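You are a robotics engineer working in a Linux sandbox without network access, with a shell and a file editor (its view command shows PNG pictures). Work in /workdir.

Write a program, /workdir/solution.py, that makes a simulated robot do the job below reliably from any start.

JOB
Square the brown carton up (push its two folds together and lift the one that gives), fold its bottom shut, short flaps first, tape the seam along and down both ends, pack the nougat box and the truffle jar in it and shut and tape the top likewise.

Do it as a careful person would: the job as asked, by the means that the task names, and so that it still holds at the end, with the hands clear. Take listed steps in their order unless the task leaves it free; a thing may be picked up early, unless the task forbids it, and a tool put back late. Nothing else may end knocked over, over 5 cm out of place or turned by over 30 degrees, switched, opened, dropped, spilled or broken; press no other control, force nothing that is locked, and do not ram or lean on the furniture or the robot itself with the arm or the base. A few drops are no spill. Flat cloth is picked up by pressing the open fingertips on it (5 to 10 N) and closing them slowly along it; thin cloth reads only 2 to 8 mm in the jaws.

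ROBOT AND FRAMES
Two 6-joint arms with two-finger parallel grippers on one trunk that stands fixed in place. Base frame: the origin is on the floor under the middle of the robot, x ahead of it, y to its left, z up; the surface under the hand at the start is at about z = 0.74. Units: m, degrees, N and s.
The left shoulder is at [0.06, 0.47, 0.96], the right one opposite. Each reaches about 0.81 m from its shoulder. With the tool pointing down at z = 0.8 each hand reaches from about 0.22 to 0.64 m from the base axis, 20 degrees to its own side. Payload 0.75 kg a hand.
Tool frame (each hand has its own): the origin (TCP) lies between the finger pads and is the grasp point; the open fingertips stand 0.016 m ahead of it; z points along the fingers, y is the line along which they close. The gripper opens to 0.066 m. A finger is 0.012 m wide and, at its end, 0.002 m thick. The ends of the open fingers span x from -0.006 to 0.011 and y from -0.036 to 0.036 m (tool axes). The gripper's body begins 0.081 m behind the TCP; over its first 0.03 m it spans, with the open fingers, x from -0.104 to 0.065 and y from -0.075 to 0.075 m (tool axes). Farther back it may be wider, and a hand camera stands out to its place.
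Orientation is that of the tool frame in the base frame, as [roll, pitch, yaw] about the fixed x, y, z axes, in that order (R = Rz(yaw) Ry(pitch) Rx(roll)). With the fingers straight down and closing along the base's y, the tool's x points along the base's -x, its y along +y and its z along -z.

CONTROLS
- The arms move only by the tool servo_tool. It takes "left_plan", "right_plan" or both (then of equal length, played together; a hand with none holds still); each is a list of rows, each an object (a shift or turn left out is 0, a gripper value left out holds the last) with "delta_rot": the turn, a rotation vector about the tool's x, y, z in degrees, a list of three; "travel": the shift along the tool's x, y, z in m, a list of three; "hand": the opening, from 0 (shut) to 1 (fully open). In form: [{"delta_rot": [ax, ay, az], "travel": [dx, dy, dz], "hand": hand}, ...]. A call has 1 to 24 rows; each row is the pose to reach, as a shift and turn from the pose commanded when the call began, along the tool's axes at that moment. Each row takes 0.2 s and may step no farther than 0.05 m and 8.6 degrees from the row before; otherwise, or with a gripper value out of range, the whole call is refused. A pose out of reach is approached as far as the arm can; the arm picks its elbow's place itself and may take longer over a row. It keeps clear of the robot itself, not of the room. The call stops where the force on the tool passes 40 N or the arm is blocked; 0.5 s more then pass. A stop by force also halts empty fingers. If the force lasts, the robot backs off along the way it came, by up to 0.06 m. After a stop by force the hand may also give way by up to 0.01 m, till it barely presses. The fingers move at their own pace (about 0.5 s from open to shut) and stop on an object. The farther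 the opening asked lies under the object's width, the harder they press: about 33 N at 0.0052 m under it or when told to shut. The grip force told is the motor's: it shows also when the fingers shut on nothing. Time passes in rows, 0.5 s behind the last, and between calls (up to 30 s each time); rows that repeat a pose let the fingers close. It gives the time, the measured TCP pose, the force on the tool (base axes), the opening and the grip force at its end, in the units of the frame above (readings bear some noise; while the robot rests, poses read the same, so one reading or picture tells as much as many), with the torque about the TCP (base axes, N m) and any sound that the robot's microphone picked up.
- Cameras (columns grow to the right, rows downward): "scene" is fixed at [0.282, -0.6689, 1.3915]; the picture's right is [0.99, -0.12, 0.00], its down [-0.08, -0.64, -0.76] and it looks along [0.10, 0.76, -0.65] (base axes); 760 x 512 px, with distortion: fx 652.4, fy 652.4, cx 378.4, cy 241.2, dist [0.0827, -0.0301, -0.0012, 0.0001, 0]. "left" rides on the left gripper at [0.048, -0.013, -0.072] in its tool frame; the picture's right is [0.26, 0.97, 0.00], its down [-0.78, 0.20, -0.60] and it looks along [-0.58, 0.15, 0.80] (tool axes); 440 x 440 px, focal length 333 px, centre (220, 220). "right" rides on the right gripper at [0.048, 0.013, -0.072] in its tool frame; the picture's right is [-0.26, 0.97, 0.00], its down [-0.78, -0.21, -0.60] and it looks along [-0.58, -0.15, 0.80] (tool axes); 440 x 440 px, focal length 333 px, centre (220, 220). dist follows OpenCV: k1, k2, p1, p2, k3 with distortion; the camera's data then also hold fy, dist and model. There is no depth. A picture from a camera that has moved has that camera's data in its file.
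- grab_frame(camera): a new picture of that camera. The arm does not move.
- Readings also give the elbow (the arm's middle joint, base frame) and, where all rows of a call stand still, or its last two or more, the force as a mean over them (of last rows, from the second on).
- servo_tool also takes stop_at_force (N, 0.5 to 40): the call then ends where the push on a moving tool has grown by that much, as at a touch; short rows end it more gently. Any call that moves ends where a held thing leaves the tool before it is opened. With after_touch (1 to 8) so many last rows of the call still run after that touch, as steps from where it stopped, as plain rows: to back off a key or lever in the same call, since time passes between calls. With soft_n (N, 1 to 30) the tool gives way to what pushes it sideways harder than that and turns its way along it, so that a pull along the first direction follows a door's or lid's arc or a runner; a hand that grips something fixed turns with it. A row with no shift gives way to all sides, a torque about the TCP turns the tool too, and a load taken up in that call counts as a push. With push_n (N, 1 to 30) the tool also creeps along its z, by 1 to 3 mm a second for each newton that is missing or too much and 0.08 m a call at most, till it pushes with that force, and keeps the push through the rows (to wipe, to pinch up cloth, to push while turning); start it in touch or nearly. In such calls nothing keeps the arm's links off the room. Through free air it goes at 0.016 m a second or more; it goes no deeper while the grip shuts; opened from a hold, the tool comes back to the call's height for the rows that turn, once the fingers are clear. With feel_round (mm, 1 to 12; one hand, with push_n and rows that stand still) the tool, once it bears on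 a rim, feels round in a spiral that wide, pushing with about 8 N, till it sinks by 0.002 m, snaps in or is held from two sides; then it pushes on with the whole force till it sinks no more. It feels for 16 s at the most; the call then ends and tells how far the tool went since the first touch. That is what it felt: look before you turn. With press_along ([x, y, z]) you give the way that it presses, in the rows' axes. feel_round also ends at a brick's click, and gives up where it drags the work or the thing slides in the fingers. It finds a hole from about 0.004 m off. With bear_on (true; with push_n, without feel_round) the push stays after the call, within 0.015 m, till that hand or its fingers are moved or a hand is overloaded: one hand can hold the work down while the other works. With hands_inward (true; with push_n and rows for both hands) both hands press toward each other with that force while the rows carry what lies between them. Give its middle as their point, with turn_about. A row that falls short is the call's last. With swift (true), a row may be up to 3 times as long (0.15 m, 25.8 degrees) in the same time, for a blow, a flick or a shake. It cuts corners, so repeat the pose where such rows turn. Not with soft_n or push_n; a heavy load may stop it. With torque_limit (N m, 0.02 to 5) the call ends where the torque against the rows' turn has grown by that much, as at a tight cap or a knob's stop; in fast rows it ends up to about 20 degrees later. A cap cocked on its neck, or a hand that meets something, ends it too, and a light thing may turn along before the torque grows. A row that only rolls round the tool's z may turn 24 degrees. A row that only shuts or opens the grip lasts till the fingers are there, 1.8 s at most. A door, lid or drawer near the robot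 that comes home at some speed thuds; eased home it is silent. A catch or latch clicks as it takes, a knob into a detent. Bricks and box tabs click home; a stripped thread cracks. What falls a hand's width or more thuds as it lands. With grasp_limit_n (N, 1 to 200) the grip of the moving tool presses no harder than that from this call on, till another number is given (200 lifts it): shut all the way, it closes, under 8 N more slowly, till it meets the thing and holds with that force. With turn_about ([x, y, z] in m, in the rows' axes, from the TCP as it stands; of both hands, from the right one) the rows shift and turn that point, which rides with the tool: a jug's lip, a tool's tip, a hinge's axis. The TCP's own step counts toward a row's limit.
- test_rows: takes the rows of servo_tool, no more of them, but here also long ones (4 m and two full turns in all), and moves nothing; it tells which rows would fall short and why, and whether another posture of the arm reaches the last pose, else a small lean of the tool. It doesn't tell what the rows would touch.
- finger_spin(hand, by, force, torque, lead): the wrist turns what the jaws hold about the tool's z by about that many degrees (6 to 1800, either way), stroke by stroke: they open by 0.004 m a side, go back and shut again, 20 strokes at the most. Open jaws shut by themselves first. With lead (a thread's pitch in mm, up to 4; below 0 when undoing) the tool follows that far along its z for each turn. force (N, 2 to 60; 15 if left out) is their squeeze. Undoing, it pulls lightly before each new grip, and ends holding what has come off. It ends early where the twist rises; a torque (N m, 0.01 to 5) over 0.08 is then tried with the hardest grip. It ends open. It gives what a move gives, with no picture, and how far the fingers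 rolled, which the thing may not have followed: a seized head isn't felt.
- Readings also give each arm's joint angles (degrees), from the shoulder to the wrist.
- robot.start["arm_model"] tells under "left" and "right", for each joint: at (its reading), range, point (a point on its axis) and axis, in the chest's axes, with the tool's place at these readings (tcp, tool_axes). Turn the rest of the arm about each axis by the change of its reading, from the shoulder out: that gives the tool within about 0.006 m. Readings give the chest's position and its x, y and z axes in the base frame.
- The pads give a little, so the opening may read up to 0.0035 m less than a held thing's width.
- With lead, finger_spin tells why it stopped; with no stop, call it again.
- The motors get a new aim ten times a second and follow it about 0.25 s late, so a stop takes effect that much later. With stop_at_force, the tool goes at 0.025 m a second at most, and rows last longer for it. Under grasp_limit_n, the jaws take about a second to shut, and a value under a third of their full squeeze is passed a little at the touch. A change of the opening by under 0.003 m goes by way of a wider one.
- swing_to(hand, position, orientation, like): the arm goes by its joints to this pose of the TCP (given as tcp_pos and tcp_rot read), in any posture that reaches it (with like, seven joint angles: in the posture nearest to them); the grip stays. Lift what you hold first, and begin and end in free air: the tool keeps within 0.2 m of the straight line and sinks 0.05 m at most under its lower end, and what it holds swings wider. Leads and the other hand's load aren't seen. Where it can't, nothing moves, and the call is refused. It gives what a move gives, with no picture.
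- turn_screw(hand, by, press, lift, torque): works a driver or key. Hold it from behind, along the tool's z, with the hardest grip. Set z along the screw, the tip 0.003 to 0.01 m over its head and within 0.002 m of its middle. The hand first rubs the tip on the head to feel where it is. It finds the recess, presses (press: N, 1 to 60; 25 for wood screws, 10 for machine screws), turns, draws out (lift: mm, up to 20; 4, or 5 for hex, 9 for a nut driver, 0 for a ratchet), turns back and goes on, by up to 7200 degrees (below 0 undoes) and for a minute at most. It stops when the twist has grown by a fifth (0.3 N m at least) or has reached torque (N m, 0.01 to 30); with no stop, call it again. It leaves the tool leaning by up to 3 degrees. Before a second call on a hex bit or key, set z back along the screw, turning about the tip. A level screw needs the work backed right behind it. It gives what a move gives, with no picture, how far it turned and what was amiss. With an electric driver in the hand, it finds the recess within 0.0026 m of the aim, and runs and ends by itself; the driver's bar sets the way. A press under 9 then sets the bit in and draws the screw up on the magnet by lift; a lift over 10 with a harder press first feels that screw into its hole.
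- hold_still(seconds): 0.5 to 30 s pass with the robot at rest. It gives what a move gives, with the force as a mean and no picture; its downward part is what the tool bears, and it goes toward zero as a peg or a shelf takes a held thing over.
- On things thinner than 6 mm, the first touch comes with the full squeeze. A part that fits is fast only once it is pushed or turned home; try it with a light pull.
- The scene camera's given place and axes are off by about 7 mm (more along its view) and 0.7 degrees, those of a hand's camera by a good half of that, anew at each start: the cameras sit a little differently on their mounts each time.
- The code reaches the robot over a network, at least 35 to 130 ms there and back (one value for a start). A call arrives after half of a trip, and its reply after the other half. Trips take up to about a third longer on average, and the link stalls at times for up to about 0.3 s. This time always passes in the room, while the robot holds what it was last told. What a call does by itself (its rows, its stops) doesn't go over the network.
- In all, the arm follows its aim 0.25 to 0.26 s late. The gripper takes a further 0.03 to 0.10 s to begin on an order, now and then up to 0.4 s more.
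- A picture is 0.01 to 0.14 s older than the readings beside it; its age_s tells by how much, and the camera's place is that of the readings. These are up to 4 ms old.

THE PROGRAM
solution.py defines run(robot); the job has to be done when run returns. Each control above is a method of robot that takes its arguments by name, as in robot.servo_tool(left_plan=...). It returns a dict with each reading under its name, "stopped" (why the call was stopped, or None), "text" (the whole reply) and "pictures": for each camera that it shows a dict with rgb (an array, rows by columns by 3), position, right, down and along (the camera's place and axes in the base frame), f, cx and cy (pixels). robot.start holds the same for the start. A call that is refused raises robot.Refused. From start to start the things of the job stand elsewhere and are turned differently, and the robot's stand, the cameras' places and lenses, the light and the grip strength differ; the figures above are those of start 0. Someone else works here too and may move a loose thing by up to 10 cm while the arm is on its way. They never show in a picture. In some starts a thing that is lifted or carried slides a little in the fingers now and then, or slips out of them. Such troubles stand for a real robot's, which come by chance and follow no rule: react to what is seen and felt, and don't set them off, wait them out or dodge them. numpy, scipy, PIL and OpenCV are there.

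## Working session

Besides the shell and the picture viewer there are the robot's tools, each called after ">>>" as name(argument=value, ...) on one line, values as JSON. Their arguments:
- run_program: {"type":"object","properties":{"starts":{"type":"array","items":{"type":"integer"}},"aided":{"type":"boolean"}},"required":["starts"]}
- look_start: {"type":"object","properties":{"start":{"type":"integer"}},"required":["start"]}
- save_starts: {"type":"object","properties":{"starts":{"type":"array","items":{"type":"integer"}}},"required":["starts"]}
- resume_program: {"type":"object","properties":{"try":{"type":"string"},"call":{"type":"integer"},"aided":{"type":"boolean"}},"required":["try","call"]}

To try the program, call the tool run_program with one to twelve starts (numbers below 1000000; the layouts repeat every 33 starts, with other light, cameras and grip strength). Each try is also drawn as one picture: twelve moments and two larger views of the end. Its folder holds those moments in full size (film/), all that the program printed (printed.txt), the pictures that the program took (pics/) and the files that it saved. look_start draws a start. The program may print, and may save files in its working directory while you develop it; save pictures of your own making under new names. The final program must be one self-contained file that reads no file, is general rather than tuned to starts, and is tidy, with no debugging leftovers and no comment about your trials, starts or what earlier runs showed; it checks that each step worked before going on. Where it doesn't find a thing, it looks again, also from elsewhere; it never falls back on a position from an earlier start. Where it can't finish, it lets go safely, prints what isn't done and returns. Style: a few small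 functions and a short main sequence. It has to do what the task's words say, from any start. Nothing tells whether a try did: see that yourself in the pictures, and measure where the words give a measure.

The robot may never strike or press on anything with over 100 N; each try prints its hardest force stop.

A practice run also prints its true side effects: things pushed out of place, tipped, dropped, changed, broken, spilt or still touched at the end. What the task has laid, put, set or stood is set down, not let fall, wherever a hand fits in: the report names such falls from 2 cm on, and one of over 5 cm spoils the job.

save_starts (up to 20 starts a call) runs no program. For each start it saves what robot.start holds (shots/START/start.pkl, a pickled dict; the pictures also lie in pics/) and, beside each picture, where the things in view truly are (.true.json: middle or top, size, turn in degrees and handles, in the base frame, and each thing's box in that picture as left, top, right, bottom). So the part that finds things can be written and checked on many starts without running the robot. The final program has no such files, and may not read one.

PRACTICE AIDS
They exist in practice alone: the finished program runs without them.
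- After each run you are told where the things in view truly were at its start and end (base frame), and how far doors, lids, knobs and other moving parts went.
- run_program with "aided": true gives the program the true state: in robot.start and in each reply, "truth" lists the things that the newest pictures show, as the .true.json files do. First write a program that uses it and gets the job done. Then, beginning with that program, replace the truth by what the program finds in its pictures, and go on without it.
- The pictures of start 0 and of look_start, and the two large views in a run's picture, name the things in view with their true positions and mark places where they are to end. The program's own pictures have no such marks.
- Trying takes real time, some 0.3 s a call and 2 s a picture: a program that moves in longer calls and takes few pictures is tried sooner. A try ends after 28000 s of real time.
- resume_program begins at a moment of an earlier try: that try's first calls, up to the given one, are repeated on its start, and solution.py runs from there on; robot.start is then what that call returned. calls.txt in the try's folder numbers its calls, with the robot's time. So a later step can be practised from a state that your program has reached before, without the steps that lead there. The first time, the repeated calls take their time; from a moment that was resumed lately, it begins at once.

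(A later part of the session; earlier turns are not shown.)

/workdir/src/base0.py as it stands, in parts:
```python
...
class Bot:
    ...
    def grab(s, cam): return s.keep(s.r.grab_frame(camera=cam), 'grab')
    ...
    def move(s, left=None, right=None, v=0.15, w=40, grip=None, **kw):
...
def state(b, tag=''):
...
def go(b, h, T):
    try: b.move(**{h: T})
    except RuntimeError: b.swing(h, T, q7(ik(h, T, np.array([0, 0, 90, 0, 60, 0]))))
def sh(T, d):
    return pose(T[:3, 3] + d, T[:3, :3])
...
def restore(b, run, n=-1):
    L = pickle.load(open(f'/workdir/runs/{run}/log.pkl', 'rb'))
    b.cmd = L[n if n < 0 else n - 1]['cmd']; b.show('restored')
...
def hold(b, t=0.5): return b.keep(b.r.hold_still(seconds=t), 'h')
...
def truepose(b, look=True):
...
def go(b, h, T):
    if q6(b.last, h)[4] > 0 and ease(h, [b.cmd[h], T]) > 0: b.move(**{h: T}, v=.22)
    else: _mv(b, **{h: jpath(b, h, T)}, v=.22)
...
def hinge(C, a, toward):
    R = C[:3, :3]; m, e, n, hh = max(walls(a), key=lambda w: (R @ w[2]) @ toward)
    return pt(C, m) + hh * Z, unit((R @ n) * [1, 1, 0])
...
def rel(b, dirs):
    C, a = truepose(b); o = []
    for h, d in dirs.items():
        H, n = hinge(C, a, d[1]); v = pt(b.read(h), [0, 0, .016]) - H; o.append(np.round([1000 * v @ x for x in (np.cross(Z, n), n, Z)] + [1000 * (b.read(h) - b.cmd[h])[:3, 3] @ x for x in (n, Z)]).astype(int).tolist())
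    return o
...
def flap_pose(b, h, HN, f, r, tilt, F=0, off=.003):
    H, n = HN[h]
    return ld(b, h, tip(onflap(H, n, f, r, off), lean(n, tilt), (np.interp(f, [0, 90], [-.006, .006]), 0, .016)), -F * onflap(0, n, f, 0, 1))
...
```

```bash
cd /workdir && cat runs/045_start26/out.txt | tail -20; ls runs/045_start26/pics | tail -8; cat tools/last.sh; cat tools/mont.py; cat tools/fit0.py; cat tools/cam.py
```

```text
#61 t=557 f 100 [[-3, -33, -9, 0, -7], [9, -35, -13, -10, -10]] Bb=90 Bf=90 Bl=89 Br=89 Tb=-63 Tf=-61 Tl=121 Tr=119 a=89.7 ([0.393, 0.065, 0.792], -21.0, 90) 
#62 t=558 f 70 [[-4, -32, 6, -2, -8], [7, -38, -1, -14, -16]] Bb=90 Bf=90 Bl=89 Br=89 Tb=-63 Tf=-61 Tl=94 Tr=101 a=89.7 ([0.393, 0.065, 0.792], -21.0, 90) 
#64 t=561  Bb=90 Bf=90 Bl=89 Br=89 Tb=-63 Tf=-61 Tl=82 Tr=85 a=89.7 ([0.393, 0.065, 0.792], -21.0, 90) 
[('nougat box', array([ 0., 19., 28.]), 0), ('truffle jar', array([ -2., -34.,  12.]), 0)]
RESUME 65
STOPPED 72 stopped in row 16 (right hand): the force on the tool passed its limit at 40 N (the readings are from after the stop); the commanded pose is now the measured one
#73 stop l p [0.4077 0.067  0.8899] dp [0. 0. 0.] dr [0. 0. 0.] F [7.3, -2.4, -3.6] gap 0.066
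#73 stop r p [ 0.3542 -0.0495  0.8918] dp [0. 0. 0.] dr [0. 0. 0.] F [3.3, 5.6, -2.6] gap 0.066
   longflaps(b, -55); b.grab('scene')
    ~~~~~~~~~^^^^^^^^
  File "solution.py", line 346, in longflaps
    b.move(v=.05, **{h: [P(h, x, .055, 60, np.clip(x / 10, 0, 5)) for x in np.linspace(f0 - 10, 90, 12)] for h in HN}); state(b, 'long'); hold(b, 4)
    ~~~~~~^^^^^^^^^^^^^^^^^^^^^^^^^^^^^^^^^^^^^^^^^^^^^^^^^^^^^^^^^^^^^^^^^^^^^^^^^^^^^^^^^^^^^^^^^^^^^^^^^^^^^^^^^^^^
  File "solution.py", line 132, in _move
    return _mv(s, left, right, **kw)
  File "solution.py", line 68, in move
    if 'stop_at_force' not in kw: s.grab('scene'); s.show('stop'); raise ValueError('stopped')
                                                                   ^^^^^^^^^^^^^^^^^^^^^^^^^^^
ValueError: stopped

448_scene.json
448_scene.png
453_scene.json
453_scene.png
454_scene.json
454_scene.png
461_scene.json
461_scene.png
#!/bin/bash
# usage: last.sh cols scale [pattern]
cd /workdir; d=$(ls -d runs/* | tail -1); echo $d; date +%T; cat $d/out.txt | cut -c1-200 | tail -${4:-60}
ls $d/pics/*${3:-}.png | grep -v '/000_' | head -${5:-12} | xargs python3 tools/mont.py view/a.jpg ${1:-3} ${2:-0.7}
import sys,cv2,numpy as np
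def mont(files,out,cols=3,scale=1.0,crop=None,label=True):
    ims=[]
    for f in files:
        im=cv2.imread(f) if isinstance(f,str) else f
        if crop: im=im[crop[1]:crop[3],crop[0]:crop[2]]
        im=cv2.resize(im,None,fx=scale,fy=scale,interpolation=cv2.INTER_AREA if scale<1 else cv2.INTER_CUBIC)
        if label and isinstance(f,str): cv2.putText(im,f[-34:],(3,12),0,0.4,(0,255,255),1)
        ims.append(im)
    h=max(i.shape[0] for i in ims);w=max(i.shape[1] for i in ims)
    rows=(len(ims)+cols-1)//cols
    M=np.zeros((h*rows,w*cols,3),np.uint8)
    for k,i in enumerate(ims): M[k//cols*h:k//cols*h+i.shape[0],k%cols*w:k%cols*w+i.shape[1]]=i
    cv2.imwrite(out,M)
if __name__=='__main__':
    out,cols,scale=sys.argv[1],int(sys.argv[2]),float(sys.argv[3])
    fs=sys.argv[4:];crop=None
    if fs[0].startswith('c='): crop=[int(x) for x in fs[0][2:].split(',')];fs=fs[1:]
    mont(fs,out,cols,scale,crop)
import sys;sys.path.insert(0,'/workdir/tools')
exec(open('/workdir/src/base0.py').read())
from cam import *
from mont import mont
from scipy.optimize import least_squares
np.set_printoptions(precision=2,suppress=True,linewidth=200)
def panels(alpha, flaps=np.zeros((2,4))):
    d=0.14*np.array([np.cos(np.radians(alpha)),np.sin(np.radians(alpha)),0])
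    C=np.array([-0.1*X-d/2,0.1*X-d/2,0.1*X+d/2,-0.1*X+d/2]);out=[]
    for i in range(4):
        a,b=C[i],C[(i+1)%4];e=unit(b-a);n=np.cross(e,Z);h=(0.0505,0.047)[i%2];m=(a+b)/2+0.0015*n;l=np.linalg.norm(b-a)/2
        out.append((m,e*l,Z*h,n*0.0015))
        for k,s in enumerate((1,-1)):
            f=np.radians(flaps[k][i]);dd=s*Z*np.cos(f)-n*np.sin(f);nn=n*np.cos(f)+s*Z*np.sin(f)
            out.append((m+s*h*Z+dd*0.0355,e*(l-0.003),dd*0.0355,nn*0.0015))
    return np.array(out)
def samples(n=10):
    t=(np.arange(n)+.5)/n*2-1;S=[];D=[]
    for w in (-1,1):
        for s in (-1,1):
            S+=[[1,x,s,w] for x in t];D+=[[0,1,0,0]]*n
            S+=[[1,s,x,w] for x in t];D+=[[0,0,1,0]]*n
    return np.array(S),np.array(D)
CORN=np.array([[1,a,b,c] for a in(-1,1) for b in(-1,1) for c in (-1,1)])
def world(T,P):
    P=P@T[:3,:3].T;P[:,0]+=T[:3,3];return P
def silhouette(p,P):
    h,w=p['rgb'].shape[:2];M=np.zeros((h*4,w*4),np.uint8)
    for c in project(p,CORN@P): cv2.fillConvexPoly(M,cv2.convexHull(np.int32(np.round(c*4))),1)
    S,D=samples();pts=(S@P).reshape(-1,3);d=(D@P).reshape(-1,3)
    u=project(p,pts);t=project(p,pts+d*.01)-u;t/=np.linalg.norm(t,axis=1)[:,None];n=t[:,::-1]*[1,-1]
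    ok=(u>8).all(1)&(u<[w-8,h-8]).all(1);pts,u,n=pts[ok],u[ok],n[ok]
    at=lambda v:M[np.int32(np.round(v[:,1]*4)),np.int32(np.round(v[:,0]*4))]
    a=(at(u+.45*n)==0)&(at(u+5*n)==0);b=(at(u-.45*n)==0)&(at(u-5*n)==0)
    n[b]*=-1;k=a^b
    return pts[k],u[k],n[k]
def moved(p,x,about):
    R=Rot.from_rotvec(x[:3]).as_matrix();q=dict(p)
    for k in('right','down','along'):q[k]=R@p[k]
    q['position']=about+R@(p['position']-about)+x[3:];return q
def fitcam(p,P,about):
    im=p['rgb'].astype(np.float32);br=im[...,0]-im[...,2];lum=im.mean(2)
    x=np.zeros(6)
    for rng in (35,25,15,8,5,3,3,3):
        q=moved(p,x,about);pts,u,n=silhouette(q,P)
        s=np.arange(-rng-3,rng+3.01,.5);m=np.float32(u[:,None]+s[None,:,None]*n[:,None])-.5
        B=cv2.remap(br,m[...,0],m[...,1],cv2.INTER_LINEAR,borderMode=cv2.BORDER_REPLICATE);Lm=cv2.remap(lum,m[...,0],m[...,1],cv2.INTER_LINEAR)
        g=B[:,4:-8]-B[:,8:-4];g=g*((B[:,:-12]>25)&(B[:,12:]<-8)&(Lm[:,12:]>55))
        i=g.argmax(1);ok=g.max(1)>15;r=np.arange(len(i))
        W=np.stack([B[r,i+k] for k in range(13)],1);fr=(W-W[:,-1:])/(W[:,:1]-W[:,-1:]+1e-6)
        off=s[i]+(fr.sum(1)-.5)*.5
        tg=(u+off[:,None]*n)[ok];pts=pts[ok];n=n[ok]
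        R=least_squares(lambda x:np.r_[((project(moved(p,x,about),pts)-tg)*n).sum(1),x[3:]*(rng>8)*2000],x,loss='cauchy',f_scale=rng/6,x_scale=[.01]*3+[.003]*3);x=R.x
    cov=np.linalg.inv(R.jac.T@R.jac)
    return x,np.median(np.abs(R.fun)),len(pts),(pts,tg,n),np.sqrt(np.diag(cov))
import numpy as np,cv2
def project(p,P):
    P=np.asarray(P,float)-p['position']
    x=P@p['right'];y=P@p['down'];z=P@p['along'];x=x/z;y=y/z
    if 'dist' in p:
        k1,k2,p1,p2,k3=p['dist'];r=x*x+y*y;k=1+r*(k1+r*(k2+r*k3))
        x,y=x*k+2*p1*x*y+p2*(r+2*x*x),y*k+p1*(r+2*y*y)+2*p2*x*y
    return np.stack([p['f']*x+p['cx'],p.get('fy',p['f'])*y+p['cy']],-1)
def ortho(p,c,yaw,w,h,res):
    u,v=np.meshgrid((np.arange(int(w/res))*res-w/2),(h/2-np.arange(int(h/res))*res))
    a=np.radians(yaw);P=np.stack([c[0]+u*np.cos(a)-v*np.sin(a),c[1]+u*np.sin(a)+v*np.cos(a),np.full_like(u,c[2])],-1)
    m=project(p,P).astype(np.float32)
    return cv2.remap(np.ascontiguousarray(p['rgb'][...,::-1]),m[...,0],m[...,1],cv2.INTER_CUBIC)
def grid(im,res,step=0.01):
    h,w=im.shape[:2];o=im.copy()
    for k in range(-100,100):
        col=(0,255,255) if k%5==0 else (0,160,0)
        x=int(round(w/2+k*step/res));y=int(round(h/2+k*step/res))
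        cv2.line(o,(x,0),(x,h),col,1);cv2.line(o,(0,y),(w,y),col,1)
    return cv2.addWeighted(o,0.3,im,0.7,0)
```

```bash
cd /workdir && for i in 3 4 8 9 12 19; do echo "--- e$i"; cat exp/e$i.py; done
```

```text
--- e3
def run(robot):
    b = Bot(robot)
    try:
        T = things(robot.start)
        j = np.array(T['truffle jar']['centre']); j[2] = 0.78
        n = np.array(T['nougat box']['centre']); n[2] = 0.76; Rn = rot(Z, (T['nougat box']['yaw'] + 90) % 180 - 90) @ DOWN
        b.move(left=pose(n + .06 * Z, Rn), right=pose(j + .07 * Z, DOWN)); b.move(left=pose(n, Rn), right=pose(j, DOWN), v=.05)
        b.move(grip={'left': 0, 'right': 0}); b.show('grip')
        j2 = np.array([0.33, -0.55, 0.78]); n2 = np.array([0.45, 0.5, 0.76])
        b.move(left=[pose(n + .1 * Z, Rn), pose(n2 + .1 * Z, DOWN), pose(n2, DOWN)], right=[pose(j + .1 * Z, DOWN), pose(j2 + .1 * Z, DOWN), pose(j2, DOWN)])
        b.move(grip={'left': 1, 'right': 1})
        b.move(left=pose(n2 + .2 * Z, DOWN), right=pose(j2 + .15 * Z, DOWN))
        RL = aim([0, -1, -0.9], -X); RR = aim([0, 0.2, -1], -Y)
        b.move(grip={'left': 0, 'right': 1})
        L = lambda y, z: tip([0.455, y, z], RL)
        Rp = lambda y, z, R=RR: tip([0.455, y, z], R, [-0.007, 0, 0.008])
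        go(b, 'left', L(0.135, 0.85)); go(b, 'right', Rp(-0.235, 0.85))
        b.move(left=L(0.135, 0.737), right=Rp(-0.235, 0.748)); b.show('down')
        b.move(left=L(0.12, 0.737), right=Rp(-0.222, 0.748), v=0.03); b.show('in'); state(b)
        b.grab('scene'); a0 = 2.4
        def arc(a):
            r = np.radians(a); d = -0.07 * (1 - np.cos(r))
            return L(0.12 + d, 0.737), Rp(d - 0.08 - 0.14 * np.cos(r) + 0.004 * (a < 25), 0.743 + 0.14 * np.sin(r))
        for a in (6, 12, 20, 30, 45, 30, 15, 45, 60, 75, 90, 75, 60, 45):
            P = [arc(x) for x in np.linspace(a0, a, 6)[1:]]; a0 = a
            b.move(left=[p[0] for p in P], right=[p[1] for p in P], v=0.05); state(b, f'cmd {a}')
            if a in (20, 90): b.grab('scene'); b.show('')
        for i in range(2): b.keep(robot.hold_still(seconds=10), 'h'); state(b)
        b.grab('scene')
    finally:
        b.save()
--- e4
def run(robot):
    b = Bot(robot)
    try:
        resync(b); b.move(grip={'left': 0, 'right': 0}); b.grab('scene'); last = None
        for tilt, hl, hr in ((8, 0, 0.002), (18, 0, 0.002), (30, 0.0005, 0.005), (30, 0.0015, 0.0065), (30, 0.003, 0.008)):
            t = things(b.log[-1])['brown carton inside']; u = -rot(Z, t['yaw']) @ X; c = np.array(t['top']) + 0.0445 * np.cross(u, Z) - 0.07 * u; c[2] = 0
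            RL = rot(X, -tilt) @ DOWN; RR = rot(X, tilt) @ DOWN
            if tilt != last: dz = {'left': 0, 'right': 0}
            L = lambda y, z: tip(c + u * y + Z * (z + .74 + dz['left']), RL)
            Rp = lambda y, z: tip(c - u * y + Z * (z + .74 + dz['right']), RR)
            if tilt != last:
                b.move(left=L(.19, .06), right=Rp(.19, .06))
                dz = {h: v + .012 for h, v in touch(b, left=L(.19, .012), right=Rp(.19, .012)).items()}; print('dz', dz)
            last = tilt
            settle(b, .0005, left=L(.178, hl), right=Rp(.178, hr))
            print('TEST', tilt, hl, hr, (b.read('left') - L(0, 0))[2, 3].round(4), (b.read('right') - Rp(0, 0))[2, 3].round(4))
            b.grab('scene')
            l0, r0 = sh(b.cmd['left'], -u * .007), sh(b.cmd['right'], u * .007)
            for F, lift in ((14, 0), (14, .012), (14, .024), (14, .05)):
                try: b.move(left=ld(b, 'left', l0, -F * u), right=ld(b, 'right', sh(r0, lift * Z), F * u), v=0.04)
                except ValueError: break
                print(F, lift, alpha(b), things(b.log[-1])['brown carton inside']['top'], round(b.read('left')[1, 3] - b.read('right')[1, 3], 3), b.last['left_contact_force'], b.last['right_contact_force'])
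                if alpha(b) > 4: break
                if lift == .012: b.grab('right'); b.grab('left'); b.grab('scene')
            if alpha(b) > 4: b.grab('scene'); break
            b.move(left=L(.19, hl), right=Rp(.19, hr), v=0.05); b.move(left=L(.19, .04), right=Rp(.19, .04))
    except ValueError: pass
    finally:
        b.save()
--- e8
def tumble(b, goal, F=6, gamma=45, e0=55):
    C, a = truepose(b); W = walls(a); R = C[:3, :3]
    il = int(np.argmax([(R @ w[2])[1] for w in W])); P = {}
    k = unit(R @ (W[il][0] - W[(il + 2) % 4][0])); fwd = np.cross(k, Z)
    for h, i in (('left', il), ('right', (il + 2) % 4)):
        n = R @ W[i][2]; e = rot(k, e0) @ -fwd; e = unit(e - n * (e @ n))
        Rt = aim(-n * np.cos(np.radians(gamma)) - e * np.sin(np.radians(gamma)), n)
        P[h] = tip(pt(C, W[i][0]) + 0.0015 * n, Rt, (-0.006, 0, 0.016))
    sg = {'left': 1, 'right': -1}
    for h in P: go(b, h, sh(P[h], sg[h] * k * 0.03 + 0.08 * Z))
    b.move(grip={'left': .7, 'right': .7}, **{h: sh(P[h], sg[h] * k * 0.03) for h in P})
    b.move(v=0.04, **{h: ld(b, h, P[h], -sg[h] * k * F) for h in P}); b.show('pressed'); state(b); b.grab('scene')
    paths = {h: [] for h in P}; c0 = C[:3, 3]
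    corners = np.array([m + s * e * (0.1, 0.07)[i % 2] + z * Z * (hh + 0.071) for i, (m, e, n, hh) in enumerate(W) for s in (-1, 1) for z in (-1, 1)]) @ R.T
    for s, lift in [(0, .02)] + [(s, .025) for s in np.linspace(.1, 1, 10)] + [(1, 0)]:
        Q = rot(k, 90 * s); c = c0 + s * (np.r_[goal, 0] - c0); c[2] = TABLE - (corners @ Q.T)[:, 2].min() + lift
        for h in P: paths[h].append(ld(b, h, sh(about(c0, Q) @ P[h], c - c0), -sg[h] * k * F))
    for i, j in ((0, 1), (1, 6), (6, 11), (11, 12)):
        b.move(v=0.08, w=25, **{h: paths[h][i:j] for h in P}); state(b, f'turn {j}'); b.show('')
        if j in (6, 12): b.grab('scene')
    b.move(v=0.05, **{h: sh(b.cmd[h], sg[h] * k * 0.05) for h in P}); state(b, 'released')
    b.move(**{h: sh(b.cmd[h], sg[h] * k * 0.03 + 0.15 * Z) for h in P}); b.grab('scene'); state(b, 'clear')
def run(robot):
    b = Bot(robot)
    try:
        restore(b, '014_start26', 7); b.grab('scene')
        r0 = (b.read('right') @ [0, 0, .016, 1])[:3]; l0 = (b.read('left') @ [0, 0, .016, 1])[:3]
        def arc(rho, phi, F):
            r, r1, p = np.radians([rho, 100.5, phi]); t = np.interp(phi, [0, 40], [48, 65])
            R = r0 + 0.14 * np.array([0, np.cos(r1) - np.cos(r), np.sin(r) - np.sin(r1)]); L = l0 + 0.2 * np.array([0, np.cos(p) - 1, np.sin(p)])
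            d = unit(L - R)
            return ld(b, 'left', tip(L, rot(X, -t) @ DOWN), -F * d), ld(b, 'right', tip(R, rot(X, t) @ DOWN), F * d)
        a0 = (100, 0, 3)
        for a in ((93, 10, 2), (90, 30, 2), (90, 54, 2), (90, 30, 1), (90, 10, 0), (90, 0, 0)):
            P = [arc(*x) for x in np.linspace(a0, a, 6)[1:]]; a0 = a
            b.move(left=[p[0] for p in P], right=[p[1] for p in P], v=0.05); state(b, f'cmd {a}')
            if a[1] == 54: b.grab('scene'); b.show('')
        b.move(left=sh(b.cmd['left'], [0, .03, .005]), right=sh(b.cmd['right'], [0, -.05, .0]), v=.03); state(b)
        b.move(left=sh(b.cmd['left'], [0, .05, .15]), right=sh(b.cmd['right'], [0, -.05, .1])); b.grab('scene'); state(b)
        print(truepose(b))
        tumble(b, [0.42, 0.0], gamma=38)
    except ValueError: pass
    finally:
        b.save()
--- e9
def main(b):
    restore(b, '020_start26'); b.grab('scene')
    b.move(left=sh(b.cmd['left'], [-.05, .15, .15]))
    standup(b, 'right', [0.38, -0.02])
--- e12
def main(b):
    restore(b, '029_start26'); b.grab('scene'); C, a = truepose(b)
    HN = {'left': hinge(C, a, Y), 'right': hinge(C, a, -Y)}
    def P(h, f, r, tilt, F=0, off=.003):
        H, n = HN[h]
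        return ld(b, h, tip(onflap(H, n, f, r, off), lean(n, tilt), (np.interp(f, [0, 90], [-.006, .006]), 0, .016)), -F * onflap(0, n, f, 0, 1))
    b.move(**{h: P(h, 20, .1, 32, 0, .02) for h in HN})
    b.move(**{h: sh(P(h, 70, .026, 32), .01 * Z) for h in HN}); f0 = 70
    for f, t, F in ((100, 0, 4), (140, 6, 8), (100, 0, 2), (70, 0, 0)):
        b.move(v=.05, **{h: [P(h, x, .026, 32, F) for x in np.linspace(f0, f, 8)[1:]] for h in HN}); f0 = f; state(b, f'f {f} {rel(b, HN)}')
        if t: hold(b, t); state(b, 'held'); b.show('')
    b.move(**{h: sh(b.cmd[h], .1 * Z + .06 * HN[h][1]) for h in HN}); state(b)
    b.move(left=sh(b.cmd['left'], [0, .2, 0])); b.grab('scene')
    shift(b, 'right', np.array([0.42, 0.0]), -15)
    b.move(right=sh(b.cmd['right'], [-.03, -.1, .0])); b.grab('scene'); C, a = truepose(b); print('RESUME', b.n)
    HN = {'left': hinge(C, a, Y), 'right': hinge(C, a, -Y)}
    b.move(grip={'left': 1, 'right': 1})
    for h in HN: go(b, h, P(h, 0, .12, 55, 0, .04))
    b.move(**{h: P(h, 0, .055, 55, 0, .025) for h in HN}); f0 = -10
    for f in (0, 15, 30, 45, 60, 75, 90):
        b.move(v=.05, **{h: [P(h, x, .055, 55, np.clip(x / 10, 0, 5)) for x in np.linspace(f0, f, 8)] for h in HN}); f0 = f; state(b, f'f {f} {rel(b, HN)}')
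        if f in (90,): b.grab('scene'); b.grab('right'); b.show('')
--- e19
def main(b):
    restore(b, '030_start26', 11); b.grab('scene')
    shift(b, 'right', np.array([0.385, -0.025]), -25)
    b.move(right=sh(b.cmd['right'], [-.03, -.1, .0]))
    longflaps(b); H = takegun(b); print('RESUME', b.n); tape(b, H)
```

```bash
cd /workdir && python3 tools/mont.py view/a.jpg 2 1.0 runs/045_start26/pics/454_scene.png runs/045_start26/pics/461_scene.png; for i in 5 10; do echo "--- e$i"; cat exp/e$i.py; done; ls runs/045_start26 runs/045_start26/film; tail -12 runs/045_start26/calls.txt | cut -c1-300
```

```text
--- e5
def run(robot):
    b = Bot(robot)
    try:
        restore(b, '014_start26', 7); b.grab('scene'); b.grab('right')
        r0 = (b.read('right') @ [0, 0, .016, 1])[:3]; l0 = (b.read('left') @ [0, 0, .016, 1])[:3]
        def arc(rho, phi, F):
            r, r1, p = np.radians([rho, 100.5, phi]); t = np.interp(phi, [0, 40], [48, 65])
            R = r0 + 0.14 * np.array([0, np.cos(r1) - np.cos(r), np.sin(r) - np.sin(r1)]); L = l0 + 0.2 * np.array([0, np.cos(p) - 1, np.sin(p)])
            d = unit(L - R)
            return ld(b, 'left', tip(L, rot(X, -t) @ DOWN), -F * d), ld(b, 'right', tip(R, rot(X, t) @ DOWN), F * d)
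        a0 = (100, 0, 3)
        for a in ((93, 10, 2), (90, 20, 2), (90, 30, 2), (90, 40, 2), (90, 30, 1), (90, 20, 0), (90, 10, 0), (90, 0, 0), (85, 0, 0)):
            P = [arc(*x) for x in np.linspace(a0, a, 4)[1:]]; a0 = a
            b.move(left=[p[0] for p in P], right=[p[1] for p in P], v=0.05); state(b, f'cmd {a}')
            if a[1] == 40: b.grab('scene'); b.grab('left'); b.grab('right'); b.show('')
        b.move(left=sh(b.cmd['left'], [0, .03, .005]), right=sh(b.cmd['right'], [0, -.05, .0]), v=.03); state(b)
        b.move(left=sh(b.cmd['left'], [0, .15, .15]), right=sh(b.cmd['right'], [0, -.15, .1])); state(b)
        for i in (2, 15): b.keep(robot.hold_still(seconds=i), 'h'); state(b)
        b.grab('scene'); state(b)
    except ValueError: pass
    finally:
        b.save()
--- e10
def main(b):
    restore(b, '023_start26'); b.grab('scene'); C, a = truepose(b)
    HN = {'left': hinge(C, a, Y), 'right': hinge(C, a, -Y)}
    P = lambda h, f, r=.06, off=.003: tip(onflap(*HN[h], f, r, off) - 0.015 * np.cross(Z, HN[h][1]), lean(HN[h][1], 40), (np.interp(f, [0, 90], [-.006, .006]), 0, .016))
    b.move(right=sh(b.cmd['right'], [-.03, -.12, .03]), grip={'left': 1, 'right': 1})
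    for h in HN: go(b, h, P(h, 0, .1, .03))
    b.move(**{h: P(h, 0, .06, .025) for h in HN}); f0 = -10
    def rel():
        C, a = truepose(b); o = []
        for h, d in (('left', Y), ('right', -Y)):
            H, n = hinge(C, a, d); v = pt(b.read(h), [0, 0, .016]) - H; o.append(np.round([1000 * v @ x for x in (np.cross(Z, n), n, Z)] + [1000 * (b.read(h) - b.cmd[h])[:3, 3] @ x for x in (n, Z)]).astype(int).tolist())
        return o
    for f in (-5, 0, 5, 10, 15, 20, 30, 45, 0, 60, 75, 90, 30, 110, 50):
        b.move(v=.05, **{h: [P(h, x) for x in np.linspace(f0, f, 8)] for h in HN}); f0 = f; state(b, f'f {f} {rel()}')
        if f in (90, 20): b.grab('scene'); b.grab('right')
        if alpha(b) < 60: break
    b.move(**{h: sh(b.cmd[h], .1 * Z + .1 * HN[h][1]) for h in HN}); hold(b, 5); b.grab('scene'); b.grab('right'); state(b)
runs/045_start26:
calls.txt
film
film.png
log.pkl
out.txt
pics
printed.txt
solution.py

runs/045_start26/film:
00_435s.png
01_459s.png
02_470s.png
03_498s.png
04_524s.png
05_524s.png
06_531s.png
07_542s.png
08_555s.png
09_561s.png
10_574s.png
11_574s.png
385 558.0 s servo_tool
386 559.2 s servo_tool
387 561.2 s servo_tool
388 561.3 s grab_frame
389 561.4 s grab_frame
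390 563.1 s servo_tool
391 566.1 s servo_tool
392 567.6 s servo_tool
393 568.8 s servo_tool
394 569.8 s servo_tool
395 573.6 s servo_tool
396 573.7 s grab_frame
```

View /workdir/view/a.jpg

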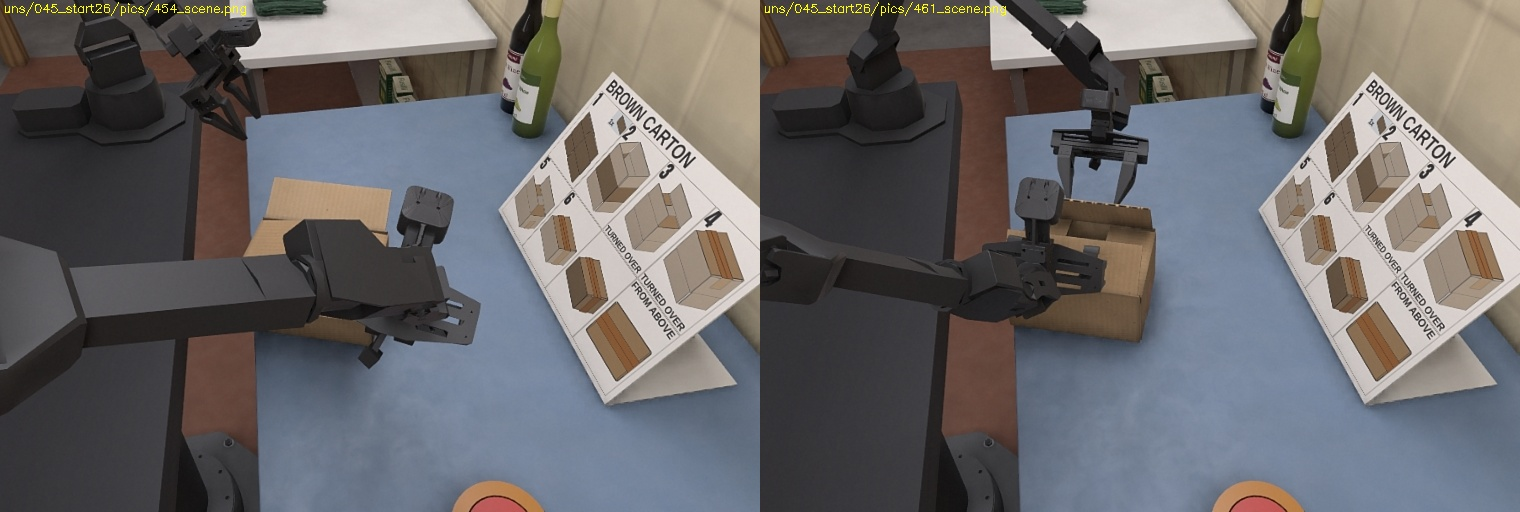

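```bash
cd /workdir && cut -c1-200 runs/030_start26/out.txt | tail -14; echo; cut -c1-200 runs/040_start26/out.txt | head -12; echo;  cut -c1-200 runs/045_start26/out.txt | head -24; python3 - <<'E'
import pickle
L=pickle.load(open('runs/045_start26/log.pkl','rb'))
t=L[-1]['truth']
for x in (t['things'] if isinstance(t,dict) else t): print(x)
print(L[-2]['text'])
E
```

```text
#8 t=256 f 70 [[6, -31, 5, -5, -9], [-10, -31, 4, -5, -9]] Bf=-7 Bl=100 Br=98 Tb=1 a=87.5 ([0.35, 0.045, 0.861], -103.0, 90) 
#9 t=258  Bf=-7 Bl=82 Br=84 Tb=1 a=87.4 ([0.35, 0.045, 0.861], -103.0, 90) 
best right (1, -1, 35, np.float64(-92.05793545775839)) 30
#18 t=271 shifted Bf=-7 Bl=82 Br=84 a=88.2 ([0.428, 0.074, 0.861], 166.0, 90) 
RESUME 20
#25 t=281 f 0 [[3, 8, 50, 2, 0], [-8, 6, 50, -1, 0]] Bf=-5 Bl=82 Br=84 a=87.5 ([0.428, 0.074, 0.861], 167.0, 90) 
#26 t=282 f 15 [[3, -6, 50, 12, 0], [-8, -3, 50, 3, -1]] Bb=9 Bf=9 Bl=82 Br=84 a=88.2 ([0.433, 0.078, 0.861], 167.0, 90) 
#27 t=283 f 30 [[3, -17, 48, 19, 2], [-8, -16, 46, 5, 0]] Bb=24 Bf=21 Bl=83 Br=84 a=89.4 ([0.434, 0.078, 0.861], 167.0, 90) 
#28 t=284 f 45 [[2, -32, 40, 19, 5], [-7, -27, 39, 5, 3]] Bb=40 Bf=40 Bl=85 Br=85 a=89.9 ([0.436, 0.078, 0.861], 166.0, 90) 
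#29 t=286 f 60 [[3, -41, 31, 18, 7], [-7, -36, 29, 5, 5]] Bb=59 Bf=59 Bl=87 Br=87 a=89.9 ([0.436, 0.078, 0.861], 166.0, 90) 
#30 t=286 f 75 [[2, -49, 20, 14, 9], [-8, -44, 17, 4, 6]] Bb=78 Bf=77 Bl=88 Br=88 a=89.9 ([0.436, 0.079, 0.861], 166.0, 90) 
#31 t=288 f 90 [[10, -63, 9, -2, 12], [-17, -55, 8, -5, 11]] Bb=90 Bf=90 Bl=90 Br=90 a=89.6 ([0.436, 0.077, 0.861], 166.0, 90) 
#33  l p [0.4139 0.0305 0.9303] dp [-1.7 -1.9 11.6] dr [-1.5 -1.2 -0.7] F [-3.9, 4.0, 7.3] gap 0.066
#33  r p [ 0.3946 -0.0166  0.9294] dp [-4.1  5.7 10.5] dr [ 0.8 -0.7  0.7] F [-2.8, -4.0, 6.6] gap 0.066

#0 restored l p [0.4529 0.3661 1.0301] dp [ 0.7  0.5 -5.3] dr [-1.   0.5  0.2] F [11.3, -0.3, 0.1] gap 0.066
#0 restored r p [ 0.3785 -0.106   1.0272] dp [-5.3  7.6 -8.2] dr [-0.7  0.5  0.6] F [5.2, 4.7, -2.5] gap 0.066
best right (1, -1, 35, np.float64(-102.05793545775839)) 29
#8 t=272 shifted Bf=-7 Bl=82 Br=84 a=87.2 ([0.411, 0.044, 0.861], 156.0, 90) 
#16 t=286 long Bb=90 Bf=90 Bl=90 Br=90 Tf=2 a=89.8 ([0.419, 0.049, 0.861], 156.0, 90) 
#19 t=294 let go Bb=51 Bf=51 Bl=87 Br=86 Tf=1 a=89.8 ([0.418, 0.048, 0.861], 156.0, 90) 
RESUME 31
#46 t=330  Bb=90 Bf=90 Bl=90 Br=90 Tf=1 a=89.7 ([0.419, 0.048, 0.861], 156.0, 90) 
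#47 0.125 -0.045 98 (0, 0) roller [116.  -4. -45.] th 98 yaw -2 beta 49 a -195 gap 0.0216 F [-13. -15. -10.] Mn -0.13 box [ -0.   1. -52.] 156 
#48 0.098 -0.04 98 (-4, 0) roller [114.  -5. -61.] th 93 yaw -2 beta 49 a -197 gap 0.0223 F [15. 14. -2.] Mn -0.71 box [ -0.   1. -52.] 156 
#49 0.098 0.0 98 (-4, 2) roller [113.   2.  -0.] th 91 yaw 1 beta 51 a -196 gap 0.0223 F [ 3. -2. -3.] Mn -0.49 box [ -0.   1. -52.] 156 rip, rip
#50 0.105 0.025 95 (-1, 3) roller [93.  6. 29.] th 94 yaw 1 beta 50 a -197 gap 0.0216 F [ -6. -10.  -8.] Mn 0.06 box [ -0.   1. -52.] 156 

#0 restored l p [0.4183 0.1001 0.9712] dp [ -1.8  -2.1 -12.7] dr [ 0.3  1.  -0.1] F [1.9, -1.1, -4.8] gap 0.046
#0 restored r p [ 0.3289 -0.0883  0.9741] dp [ -6.4   2.9 -12. ] dr [-1.2  0.5  0.4] F [1.0, 0.7, -5.9] gap 0.0458
#10 got l p [0.4512 0.4923 0.7683] dp [ 0.2 -3.7 -0.7] dr [-1.1 -0.6  0.3] F [1.3, 0.5, 4.2] gap 0.0499
#15 put l p [ 0.3635 -0.0218  0.7809] dp [ 0.2 -1.   1.9] dr [ 0.1 -0.2 -0.1] F [-1.8, 3.1, 0.9] gap 0.0497
#15 t=491  Bb=90 Bf=90 Bl=89 Br=89 Tb=-63 Tf=-61 a=89.7 ([0.402, 0.07, 0.792], -23.0, 90) 
#30 got r p [ 0.3311 -0.5414  0.8016] dp [0.5 9.4 1.5] dr [ 1.  -0.5  0.3] F [-1.9, 1.8, 3.9] gap 0.0506
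#40 put r p [0.3787 0.0326 0.8054] dp [-8.4 11.5 -0.1] dr [ 0.1 -0.1  0.4] F [7.1, 13.4, 4.1] gap 0.0506
#40 t=524  Bb=90 Bf=90 Bl=89 Br=89 Tb=-63 Tf=-61 a=89.7 ([0.394, 0.066, 0.792], -21.0, 90) 
[('nougat box', array([ 1., 20., 28.]), 0), ('truffle jar', array([ -1., -34.,  12.]), 0)]
RESUME 46
#51 t=540 f 50 [[-1, -34, 34, 10, 1], [3, -34, 27, 15, -3]] Bb=90 Bf=90 Bl=89 Br=89 Tb=-63 Tf=-61 Tl=51 Tr=61 a=89.7 ([0.393, 0.065, 0.792], -21.0, 90) 
#52 t=541 f 100 [[2, -52, -3, 2, 6], [6, -43, 1, 5, 12]] Bb=90 Bf=90 Bl=89 Br=89 Tb=-63 Tf=-61 Tl=103 Tr=97 a=89.7 ([0.393, 0.065, 0.792], -21.0, 90) 
#53 t=542 f 115 [[1, -55, -15, -6, 8], [8, -44, -13, -4, 9]] Bb=90 Bf=90 Bl=89 Br=89 Tb=-63 Tf=-61 Tl=114 Tr=114 a=89.7 ([0.393, 0.065, 0.792], -21.0, 90) 
#57 t=547 f 100 [[0, -32, 2, -1, 7], [9, -34, 2, -10, 9]] Bb=90 Bf=90 Bl=89 Br=89 Tb=-63 Tf=-61 Tl=102 Tr=97 a=89.7 ([0.393, 0.065, 0.792], -21.0, 90) 
#58 t=549 f 140 [[0, -26, -16, -14, 11], [5, -22, -22, -30, 3]] Bb=90 Bf=90 Bl=89 Br=89 Tb=-63 Tf=-61 Tl=138 Tr=142 a=89.7 ([0.393, 0.065, 0.792], -21.0, 90) 
#61 t=557 f 100 [[-3, -33, -9, 0, -7], [9, -35, -13, -10, -10]] Bb=90 Bf=90 Bl=89 Br=89 Tb=-63 Tf=-61 Tl=121 Tr=119 a=89.7 ([0.393, 0.065, 0.792], -21.0, 90) 
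#62 t=558 f 70 [[-4, -32, 6, -2, -8], [7, -38, -1, -14, -16]] Bb=90 Bf=90 Bl=89 Br=89 Tb=-63 Tf=-61 Tl=94 Tr=101 a=89.7 ([0.393, 0.065, 0.792], -21.0, 90) 
#64 t=561  Bb=90 Bf=90 Bl=89 Br=89 Tb=-63 Tf=-61 Tl=82 Tr=85 a=89.7 ([0.393, 0.065, 0.792], -21.0, 90) 
[('nougat box', array([ 0., 19., 28.]), 0), ('truffle jar', array([ -2., -34.,  12.]), 0)]
RESUME 65
STOPPED 72 stopped in row 16 (right hand): the force on the tool passed its limit at 40 N (the readings are from after the stop); the commanded pose is now the measured one
#73 stop l p [0.4077 0.067  0.8899] dp [0. 0. 0.] dr [0. 0. 0.] F [7.3, -2.4, -3.6] gap 0.066
#73 stop r p [ 0.3542 -0.0495  0.8918] dp [0. 0. 0.] dr [0. 0. 0.] F [3.3, 5.6, -2.6] gap 0.066
   longflaps(b, -55); b.grab('scene')
{'name': 'brown carton', 'centre': [0.406, 0.07, 0.792], 'size': [0.2, 0.101, 0.004], 'yaw': -21.0, 'tilt': 90, 'foot_top_z': [0.742, 0.843]}
{'name': 'nougat box', 'centre': [0.374, -0.016, 0.764], 'size': [0.13, 0.05, 0.034], 'yaw': 157.0, 'tilt': 0, 'foot_top_z': [0.747, 0.781]}
{'name': 'brown carton inside', 'top': [0.38, 0.003, 0.748], 'size': [0.188, 0.128], 'yaw': -21.0}
{'name': 'truffle jar', 'centre': [0.391, 0.035, 0.78], 'size': [0.052, 0.052, 0.072], 'yaw': 10.0, 'tilt': 0, 'foot_top_z': [0.743, 0.816]}
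{'name': 'brown carton front top flap', 'centre': [0.401, 0.057, 0.876], 'handles': [[0.397, 0.047, 0.901]], 'moves': 'turns', 'axis': [0.93, -0.35, 0.0], 'pivot': [0.406, 0.07, 0.843], 'now': 23.2, 'shut_open': [90.0, 0.0]}
{'name': 'brown carton back top flap', 'centre': [0.363, -0.043, 0.87], 'handles': [[0.37, -0.027, 0.891]], 'moves': 'turns', 'axis': [-0.93, 0.36, 0.0], 'pivot': [0.355, -0.065, 0.843], 'now': 39.9, 'shut_open': [90.0, 0.0]}
{'name': 'brown carton left top flap', 'centre': [0.319, 0.026, 0.842], 'handles': [[0.344, 0.017, 0.844]], 'moves': 'turns', 'axis': [0.35, 0.94, 0.0], 'pivot': [0.285, 0.039, 0.839], 'now': 85.3, 'shut_open': [90.0, 0.0]}
{'name': 'brown carton back wall', 'centre': [0.355, -0.065, 0.792], 'moves': 'turns', 'axis': [0.0, 0.0, -1.0], 'pivot': [0.45, -0.099, 0.792], 'now': 90.4, 'shut_open': [90.0, 0.0]}
{'name': 'brown carton right top flap', 'centre': [0.442, -0.021, 0.842], 'handles': [[0.417, -0.012, 0.843]], 'moves': 'turns', 'axis': [-0.35, -0.94, 0.0], 'pivot': [0.476, -0.034, 0.839], 'now': 86.0, 'shut_open': [90.0, 0.0]}
{'name': 'brown carton left wall', 'centre': [0.285, 0.039, 0.792], 'moves': 'turns', 'axis': [0.0, 0.0, -1.0], 'pivot': [0.262, -0.028, 0.792], 'now': 89.6, 'shut_open': [90.0, 0.0]}
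{'name': 'brown carton front bottom flap', 'centre': [0.393, 0.036, 0.742], 'handles': [[0.353, 0.022, 0.742]], 'moves': 'turns', 'axis': [-0.93, 0.35, 0.0], 'pivot': [0.406, 0.07, 0.742], 'now': 90.1, 'shut_open': [90.0, 0.0]}
{'name': 'brown carton back bottom flap', 'centre': [0.368, -0.031, 0.742], 'handles': [[0.408, -0.017, 0.742]], 'moves': 'turns', 'axis': [0.93, -0.36, 0.0], 'pivot': [0.355, -0.065, 0.742], 'now': 90.0, 'shut_open': [90.0, 0.0]}
{'name': 'brown carton right wall', 'centre': [0.476, -0.034, 0.792], 'moves': 'turns', 'axis': [0.0, 0.0, -1.0], 'pivot': [0.498, 0.033, 0.792], 'now': 89.6, 'shut_open': [90.0, 0.0]}
{'name': 'brown carton left bottom flap', 'centre': [0.319, 0.026, 0.745], 'handles': [[0.336, -0.004, 0.745]], 'moves': 'turns', 'axis': [-0.35, -0.94, 0.0], 'pivot': [0.285, 0.039, 0.746], 'now': 89.8, 'shut_open': [90.0, 0.0]}
{'name': 'brown carton right bottom flap', 'centre': [0.442, -0.021, 0.745], 'handles': [[0.424, 0.009, 0.745]], 'moves': 'turns', 'axis': [0.35, 0.94, 0.0], 'pivot': [0.476, -0.034, 0.746], 'now': 89.8, 'shut_open': [90.0, 0.0]}
{'name': 'red tape gun', 'centre': [0.485, -0.411, 0.769], 'size': [0.307, 0.125, 0.058], 'yaw': -8.0, 'tilt': 0, 'foot_top_z': [0.74, 0.798], 'handles': [[0.39, -0.416, 0.769]]}
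t: 573.6
left_tcp_pos: [0.4077, 0.067, 0.8899]
left_tcp_rot: [179.4, 59.5, 71.4]
left_contact_force: [7.3, -2.4, -3.6]
left_wrist_torque: [-0.05, 0.0, 0.13]
left_finger_gap: 0.066
left_gripper_force: 0.2
left_joint angles: [30.9, 35.9, 0.0, 90.2, 70.5, 62.9, -118.2]
left_elbow: [0.2519, 0.3549, 1.1681]
right_tcp_pos: [0.3542, -0.0495, 0.8918]
right_tcp_rot: [179.9, 60.0, -111.9]
right_contact_force: [3.3, 5.6, -2.6]
right_wrist_torque: [-0.16, 0.08, -0.11]
right_finger_gap: 0.066
right_gripper_force: 0.9
right_joint angles: [48.5, 19.5, 0.0, 121.0, 136.5, 25.1, -149.5]
right_elbow: [0.1632, -0.3527, 1.2232]
left joints allow a turn about the tool's z of: [50.0, -290.0]
right joints allow a turn about the tool's z of: [320.0, -20.0]
chest position: [0.0, -0.0, 0.9601]
chest axes: [[1.0, 0.0, 0.0001], [0.0, 1.0, 0.0], [-0.0001, 0.0, 1.0]]
stops so far: 2, the hardest at 40 N
stopped in row 16 (right hand): the force on the tool passed its limit at 40 N (the readings are from after the stop); the commanded pose is now the measured one
```

```bash
cd /workdir && cat > exp/e22.py <<'E'
def main(b):
    restore(b, '045_start26', 65); b.grab('scene'); C, a = truepose(b); f0 = -55
    HN = {'left': hinge(C, a, Y), 'right': hinge(C, a, -Y)}
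    P = lambda h, *a: flap_pose(b, h, HN, *a)
    b.move(grip={'left': 1, 'right': 1})
    for h in HN: go(b, h, sh(P(h, f0, .055, 60, 0, .025), .08 * Z + .03 * HN[h][1]))
    b.move(**{h: sh(P(h, f0, .055, 60, 0, .025), .03 * HN[h][1]) for h in HN})
    b.move(**{h: P(h, f0, .055, 60, 0, .025) for h in HN}); f0 = -65
    for f in (-30, 0, 10, 20, 30, 40, 50, 60, 70, 80, 90):
        b.move(v=.05, **{h: [P(h, x, .055, 60, np.clip(x / 10, 0, 5)) for x in np.linspace(f0, f, 4)] for h in HN}); f0 = f; state(b, f'f {f} {rel(b, HN)} {b.last["left_contact_force"]} {b.last["right_contact_force"]}')
        if f in (20, 40): b.grab('left'); b.grab('right')
    hold(b, 4)
    b.move(v=.05, **{h: [P(h, x, .055, 60) for x in (70, 50, 30)] for h in HN}); b.move(**{h: sh(b.cmd[h], .08 * Z + .05 * HN[h][1]) for h in HN}); state(b, 'let go')
E
cat src/base0.py exp/lib1.py exp/e22.py > solution.py
```

```text
(no output)
```

>>> resume_program(try="runs/045_start26", call=388, aided=true)

```text
start 26: the program ran to its end; ended at 590 s after 24 calls; force stops 0; side effects: none; picture: runs/046_start26/film.png
truly, at the start (base frame, m): brown carton middle [0.455, 0.02, 0.742], turned -90.0 degrees; nougat box middle [0.508, 0.251, 0.757], turned -147.0 degrees; brown carton inside top [0.41, 0.02, 0.813], turned -90.0 degrees; truffle jar middle [0.363, -0.264, 0.776], turned -54.0 degrees; brown carton back bottom flap middle [0.369, -0.12, 0.751], turned to 0.0 degrees (shut 90.0, open 0.0); brown carton left bottom flap middle [0.373, 0.05, 0.748], turned to 0.0 degrees (shut 90.0, open 0.0); brown carton front bottom flap middle [0.369, 0.02, 0.742], turned to 0.0 degrees (shut 90.0, open 0.0); brown carton left wall middle [0.455, 0.05, 0.748],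 turned to 2.0 degrees (shut 90.0, open 0.0); brown carton back wall middle [0.455, -0.12, 0.751], turned to 178.0 degrees (shut 90.0, open 0.0); brown carton right wall middle [0.455, -0.15, 0.744], turned to 2.0 degrees (shut 90.0, open 0.0); brown carton left top flap middle [0.537, 0.05, 0.748], turned to 0.0 degrees (shut 90.0, open 0.0); brown carton back top flap middle [0.541, -0.12, 0.751], turned to 0.0 degrees (shut 90.0, open 0.0); brown carton right top flap middle [0.537, -0.15, 0.744], turned to -0.0 degrees (shut 90.0, open 0.0); brown carton front top flap middle [0.541, 0.02, 0.742], turned to 0.0 degrees (shut 90.0, open 0.0); red tape gun middle [0.489, -0.416, 0.769], turned 10.0 degrees
truly, at the end (base frame, m): brown carton middle [0.396, 0.066, 0.792], turned -21.0 degrees; brown carton front top flap middle [0.387, 0.043, 0.868], turned to 44.6 degrees (shut 90.0, open 0.0); brown carton back top flap middle [0.354, -0.045, 0.869], turned to 43.5 degrees (shut 90.0, open 0.0); brown carton left top flap middle [0.309, 0.023, 0.841], turned to 86.5 degrees (shut 90.0, open 0.0); brown carton right top flap middle [0.432, -0.025, 0.841], turned to 86.4 degrees (shut 90.0, open 0.0); brown carton back wall middle [0.345, -0.068, 0.792], turned to 90.4 degrees (shut 90.0, open 0.0); brown carton right wall middle [0.466, -0.037, 0.792], turned to 89.6 degrees (shut 90.0, open 0.0); red tape gun middle [0.485, -0.411, 0.769], turned -8.0 degrees
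truly, parts that move: brown carton back bottom flap turns from 90 (shut) to 0 (open) degrees: 0 at the start, 0 to 90 on the way, 90 at the end; brown carton left bottom flap turns from 90 (shut) to 0 (open) degrees: 0 at the start, 0 to 89.9 on the way, 89.8 at the end; brown carton front bottom flap turns from 90 (shut) to 0 (open) degrees: 0 at the start, 0 to 90.2 on the way, 90.1 at the end; brown carton left wall turns from 90 (shut) to 0 (open) degrees: 2 at the start, 2 to 89.7 on the way, 89.7 at the end; brown carton back wall turns from 90 (shut) to 0 (open) degrees: 178 at the start, 90.3 to 178 on the way, 90.4 at the end; brown carton right wall turns from 90 (shut) to 0 (open) degrees: 2 at the start, 2 to 89.7 on the way, 89.6 at the end; brown carton left top flap turns from 90 (shut) to 0 (open) degrees: 0 at the start, 0 to 138.1 on the way, 86.5 at the end; brown carton back top flap turns from 90 (shut) to 0 (open) degrees: 0 at the start, -63.6 to 90.3 on the way, 43.5 at the end
```

```bash
cd /workdir && tools/last.sh 4 0.8
```

```text
runs/046_start26
13:21:13
#0 restored l p [0.2898 0.2262 0.9457] dp [-3.  -1.8 -1.4] dr [-0.1 -0.4  0. ] F [3.8, -6.4, -0.7] gap 0.0658
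#0 restored r p [ 0.4392 -0.2258  0.9415] dp [-2.4  7.2 -6.2] dr [-0.2  0.5  0.4] F [10.5, 4.5, -2.2] gap 0.0
#7 t=572 f -30 [[4, 35, 30, 2, -11], [-7, 35, 30, 1, -11]] [2.6, 1.6, -6.9] [-0.2, -3.4, -8.5] Bb=90 Bf=90 Bl=89 Br=89 Tb=-37 Tf=-40 Tl=82 Tr=85 a=89.7 ([0.393, 0.066, 0.792], -21.0, 90) 
#8 t=573 f 0 [[1, 13, 37, 7, -13], [-7, 7, 48, 0, -1]] [2.2, 2.8, -6.1] [-5.3, -8.7, 0.7] Bb=90 Bf=90 Bl=89 Br=89 Tb=1 Tf=-13 Tl=82 Tr=85 a=89.7 ([0.392, 0.066, 0.792], -20.0, 90) 
#9 t=574 f 10 [[1, 2, 39, 9, -12], [-7, -4, 50, 1, -1]] [1.2, 2.9, -5.4] [-5.1, -7.9, 2.2] Bb=90 Bf=90 Bl=89 Br=89 Tb=12 Tf=1 Tl=82 Tr=85 a=89.7 ([0.392, 0.065, 0.792], -20.0, 90) 
#10 t=575 f 20 [[1, -9, 42, 9, -7], [-7, -15, 50, 1, 0]] [-3.0, 6.4, -1.7] [-6.1, -7.6, 2.2] Bb=90 Bf=90 Bl=89 Br=89 Tb=23 Tf=14 Tl=82 Tr=85 a=89.7 ([0.392, 0.064, 0.792], -21.0, 90) 
#13 t=576 f 30 [[0, -17, 44, 16, -1], [-7, -20, 48, 3, 2]] [-5.5, 10.1, 1.3] [-6.6, -11.6, 5.9] Tb=27 Tf=22 Tl=82 Tr=85 a=89.7 ([0.396, 0.067, 0.792], -21.0, 90) 
#14 t=577 f 40 [[1, -27, 41, 16, 1], [-7, -29, 42, 2, 1]] [-3.6, 9.2, 3.3] [-5.3, -9.4, 3.3] Tb=40 Tf=35 Tl=85 Tr=86 a=89.6 ([0.396, 0.066, 0.792], -21.0, 90) 
#17 t=578 f 50 [[1, -34, 36, 17, 3], [-7, -37, 34, 1, 1]] [-3.5, 9.7, 4.3] [-5.0, -9.0, 5.9] Tb=53 Tf=47 Tl=86 Tr=87 a=89.6 ([0.396, 0.066, 0.792], -21.0, 90) 
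#18 t=579 f 60 [[0, -40, 30, 16, 5], [-7, -42, 27, 1, 1]] [-4.7, 10.4, 5.1] [-6.2, -10.1, 6.4] Tb=65 Tf=60 Tl=87 Tr=88 a=89.6 ([0.396, 0.066, 0.792], -21.0, 90) 
#19 t=580 f 70 [[0, -44, 24, 14, 7], [-6, -47, 19, 1, 2]] [-5.2, 10.1, 6.8] [-4.3, -8.2, 6.0] Tb=75 Tf=70 Tl=88 Tr=88 a=89.6 ([0.396, 0.066, 0.792], -21.0, 90) 
#20 t=581 f 80 [[4, -59, 18, 0, 10], [-8, -52, 14, -2, 6]] [-2.3, 2.5, 5.6] [-3.7, -5.8, 7.6] Tb=82 Tf=80 Tl=89 Tr=89 a=89.6 ([0.396, 0.066, 0.792], -21.0, 90) 
#21 t=582 f 90 [[4, -61, 9, -3, 10], [-8, -55, 7, -4, 8]] [-2.3, 0.8, 7.1] [-4.8, -5.3, 5.9] Tb=90 Tf=90 Tl=90 Tr=90 a=89.6 ([0.396, 0.066, 0.792], -21.0, 90) 
#24 t=590 let go Tb=43 Tf=44 Tl=86 Tr=86 a=89.6 ([0.396, 0.066, 0.792], -21.0, 90) 
```

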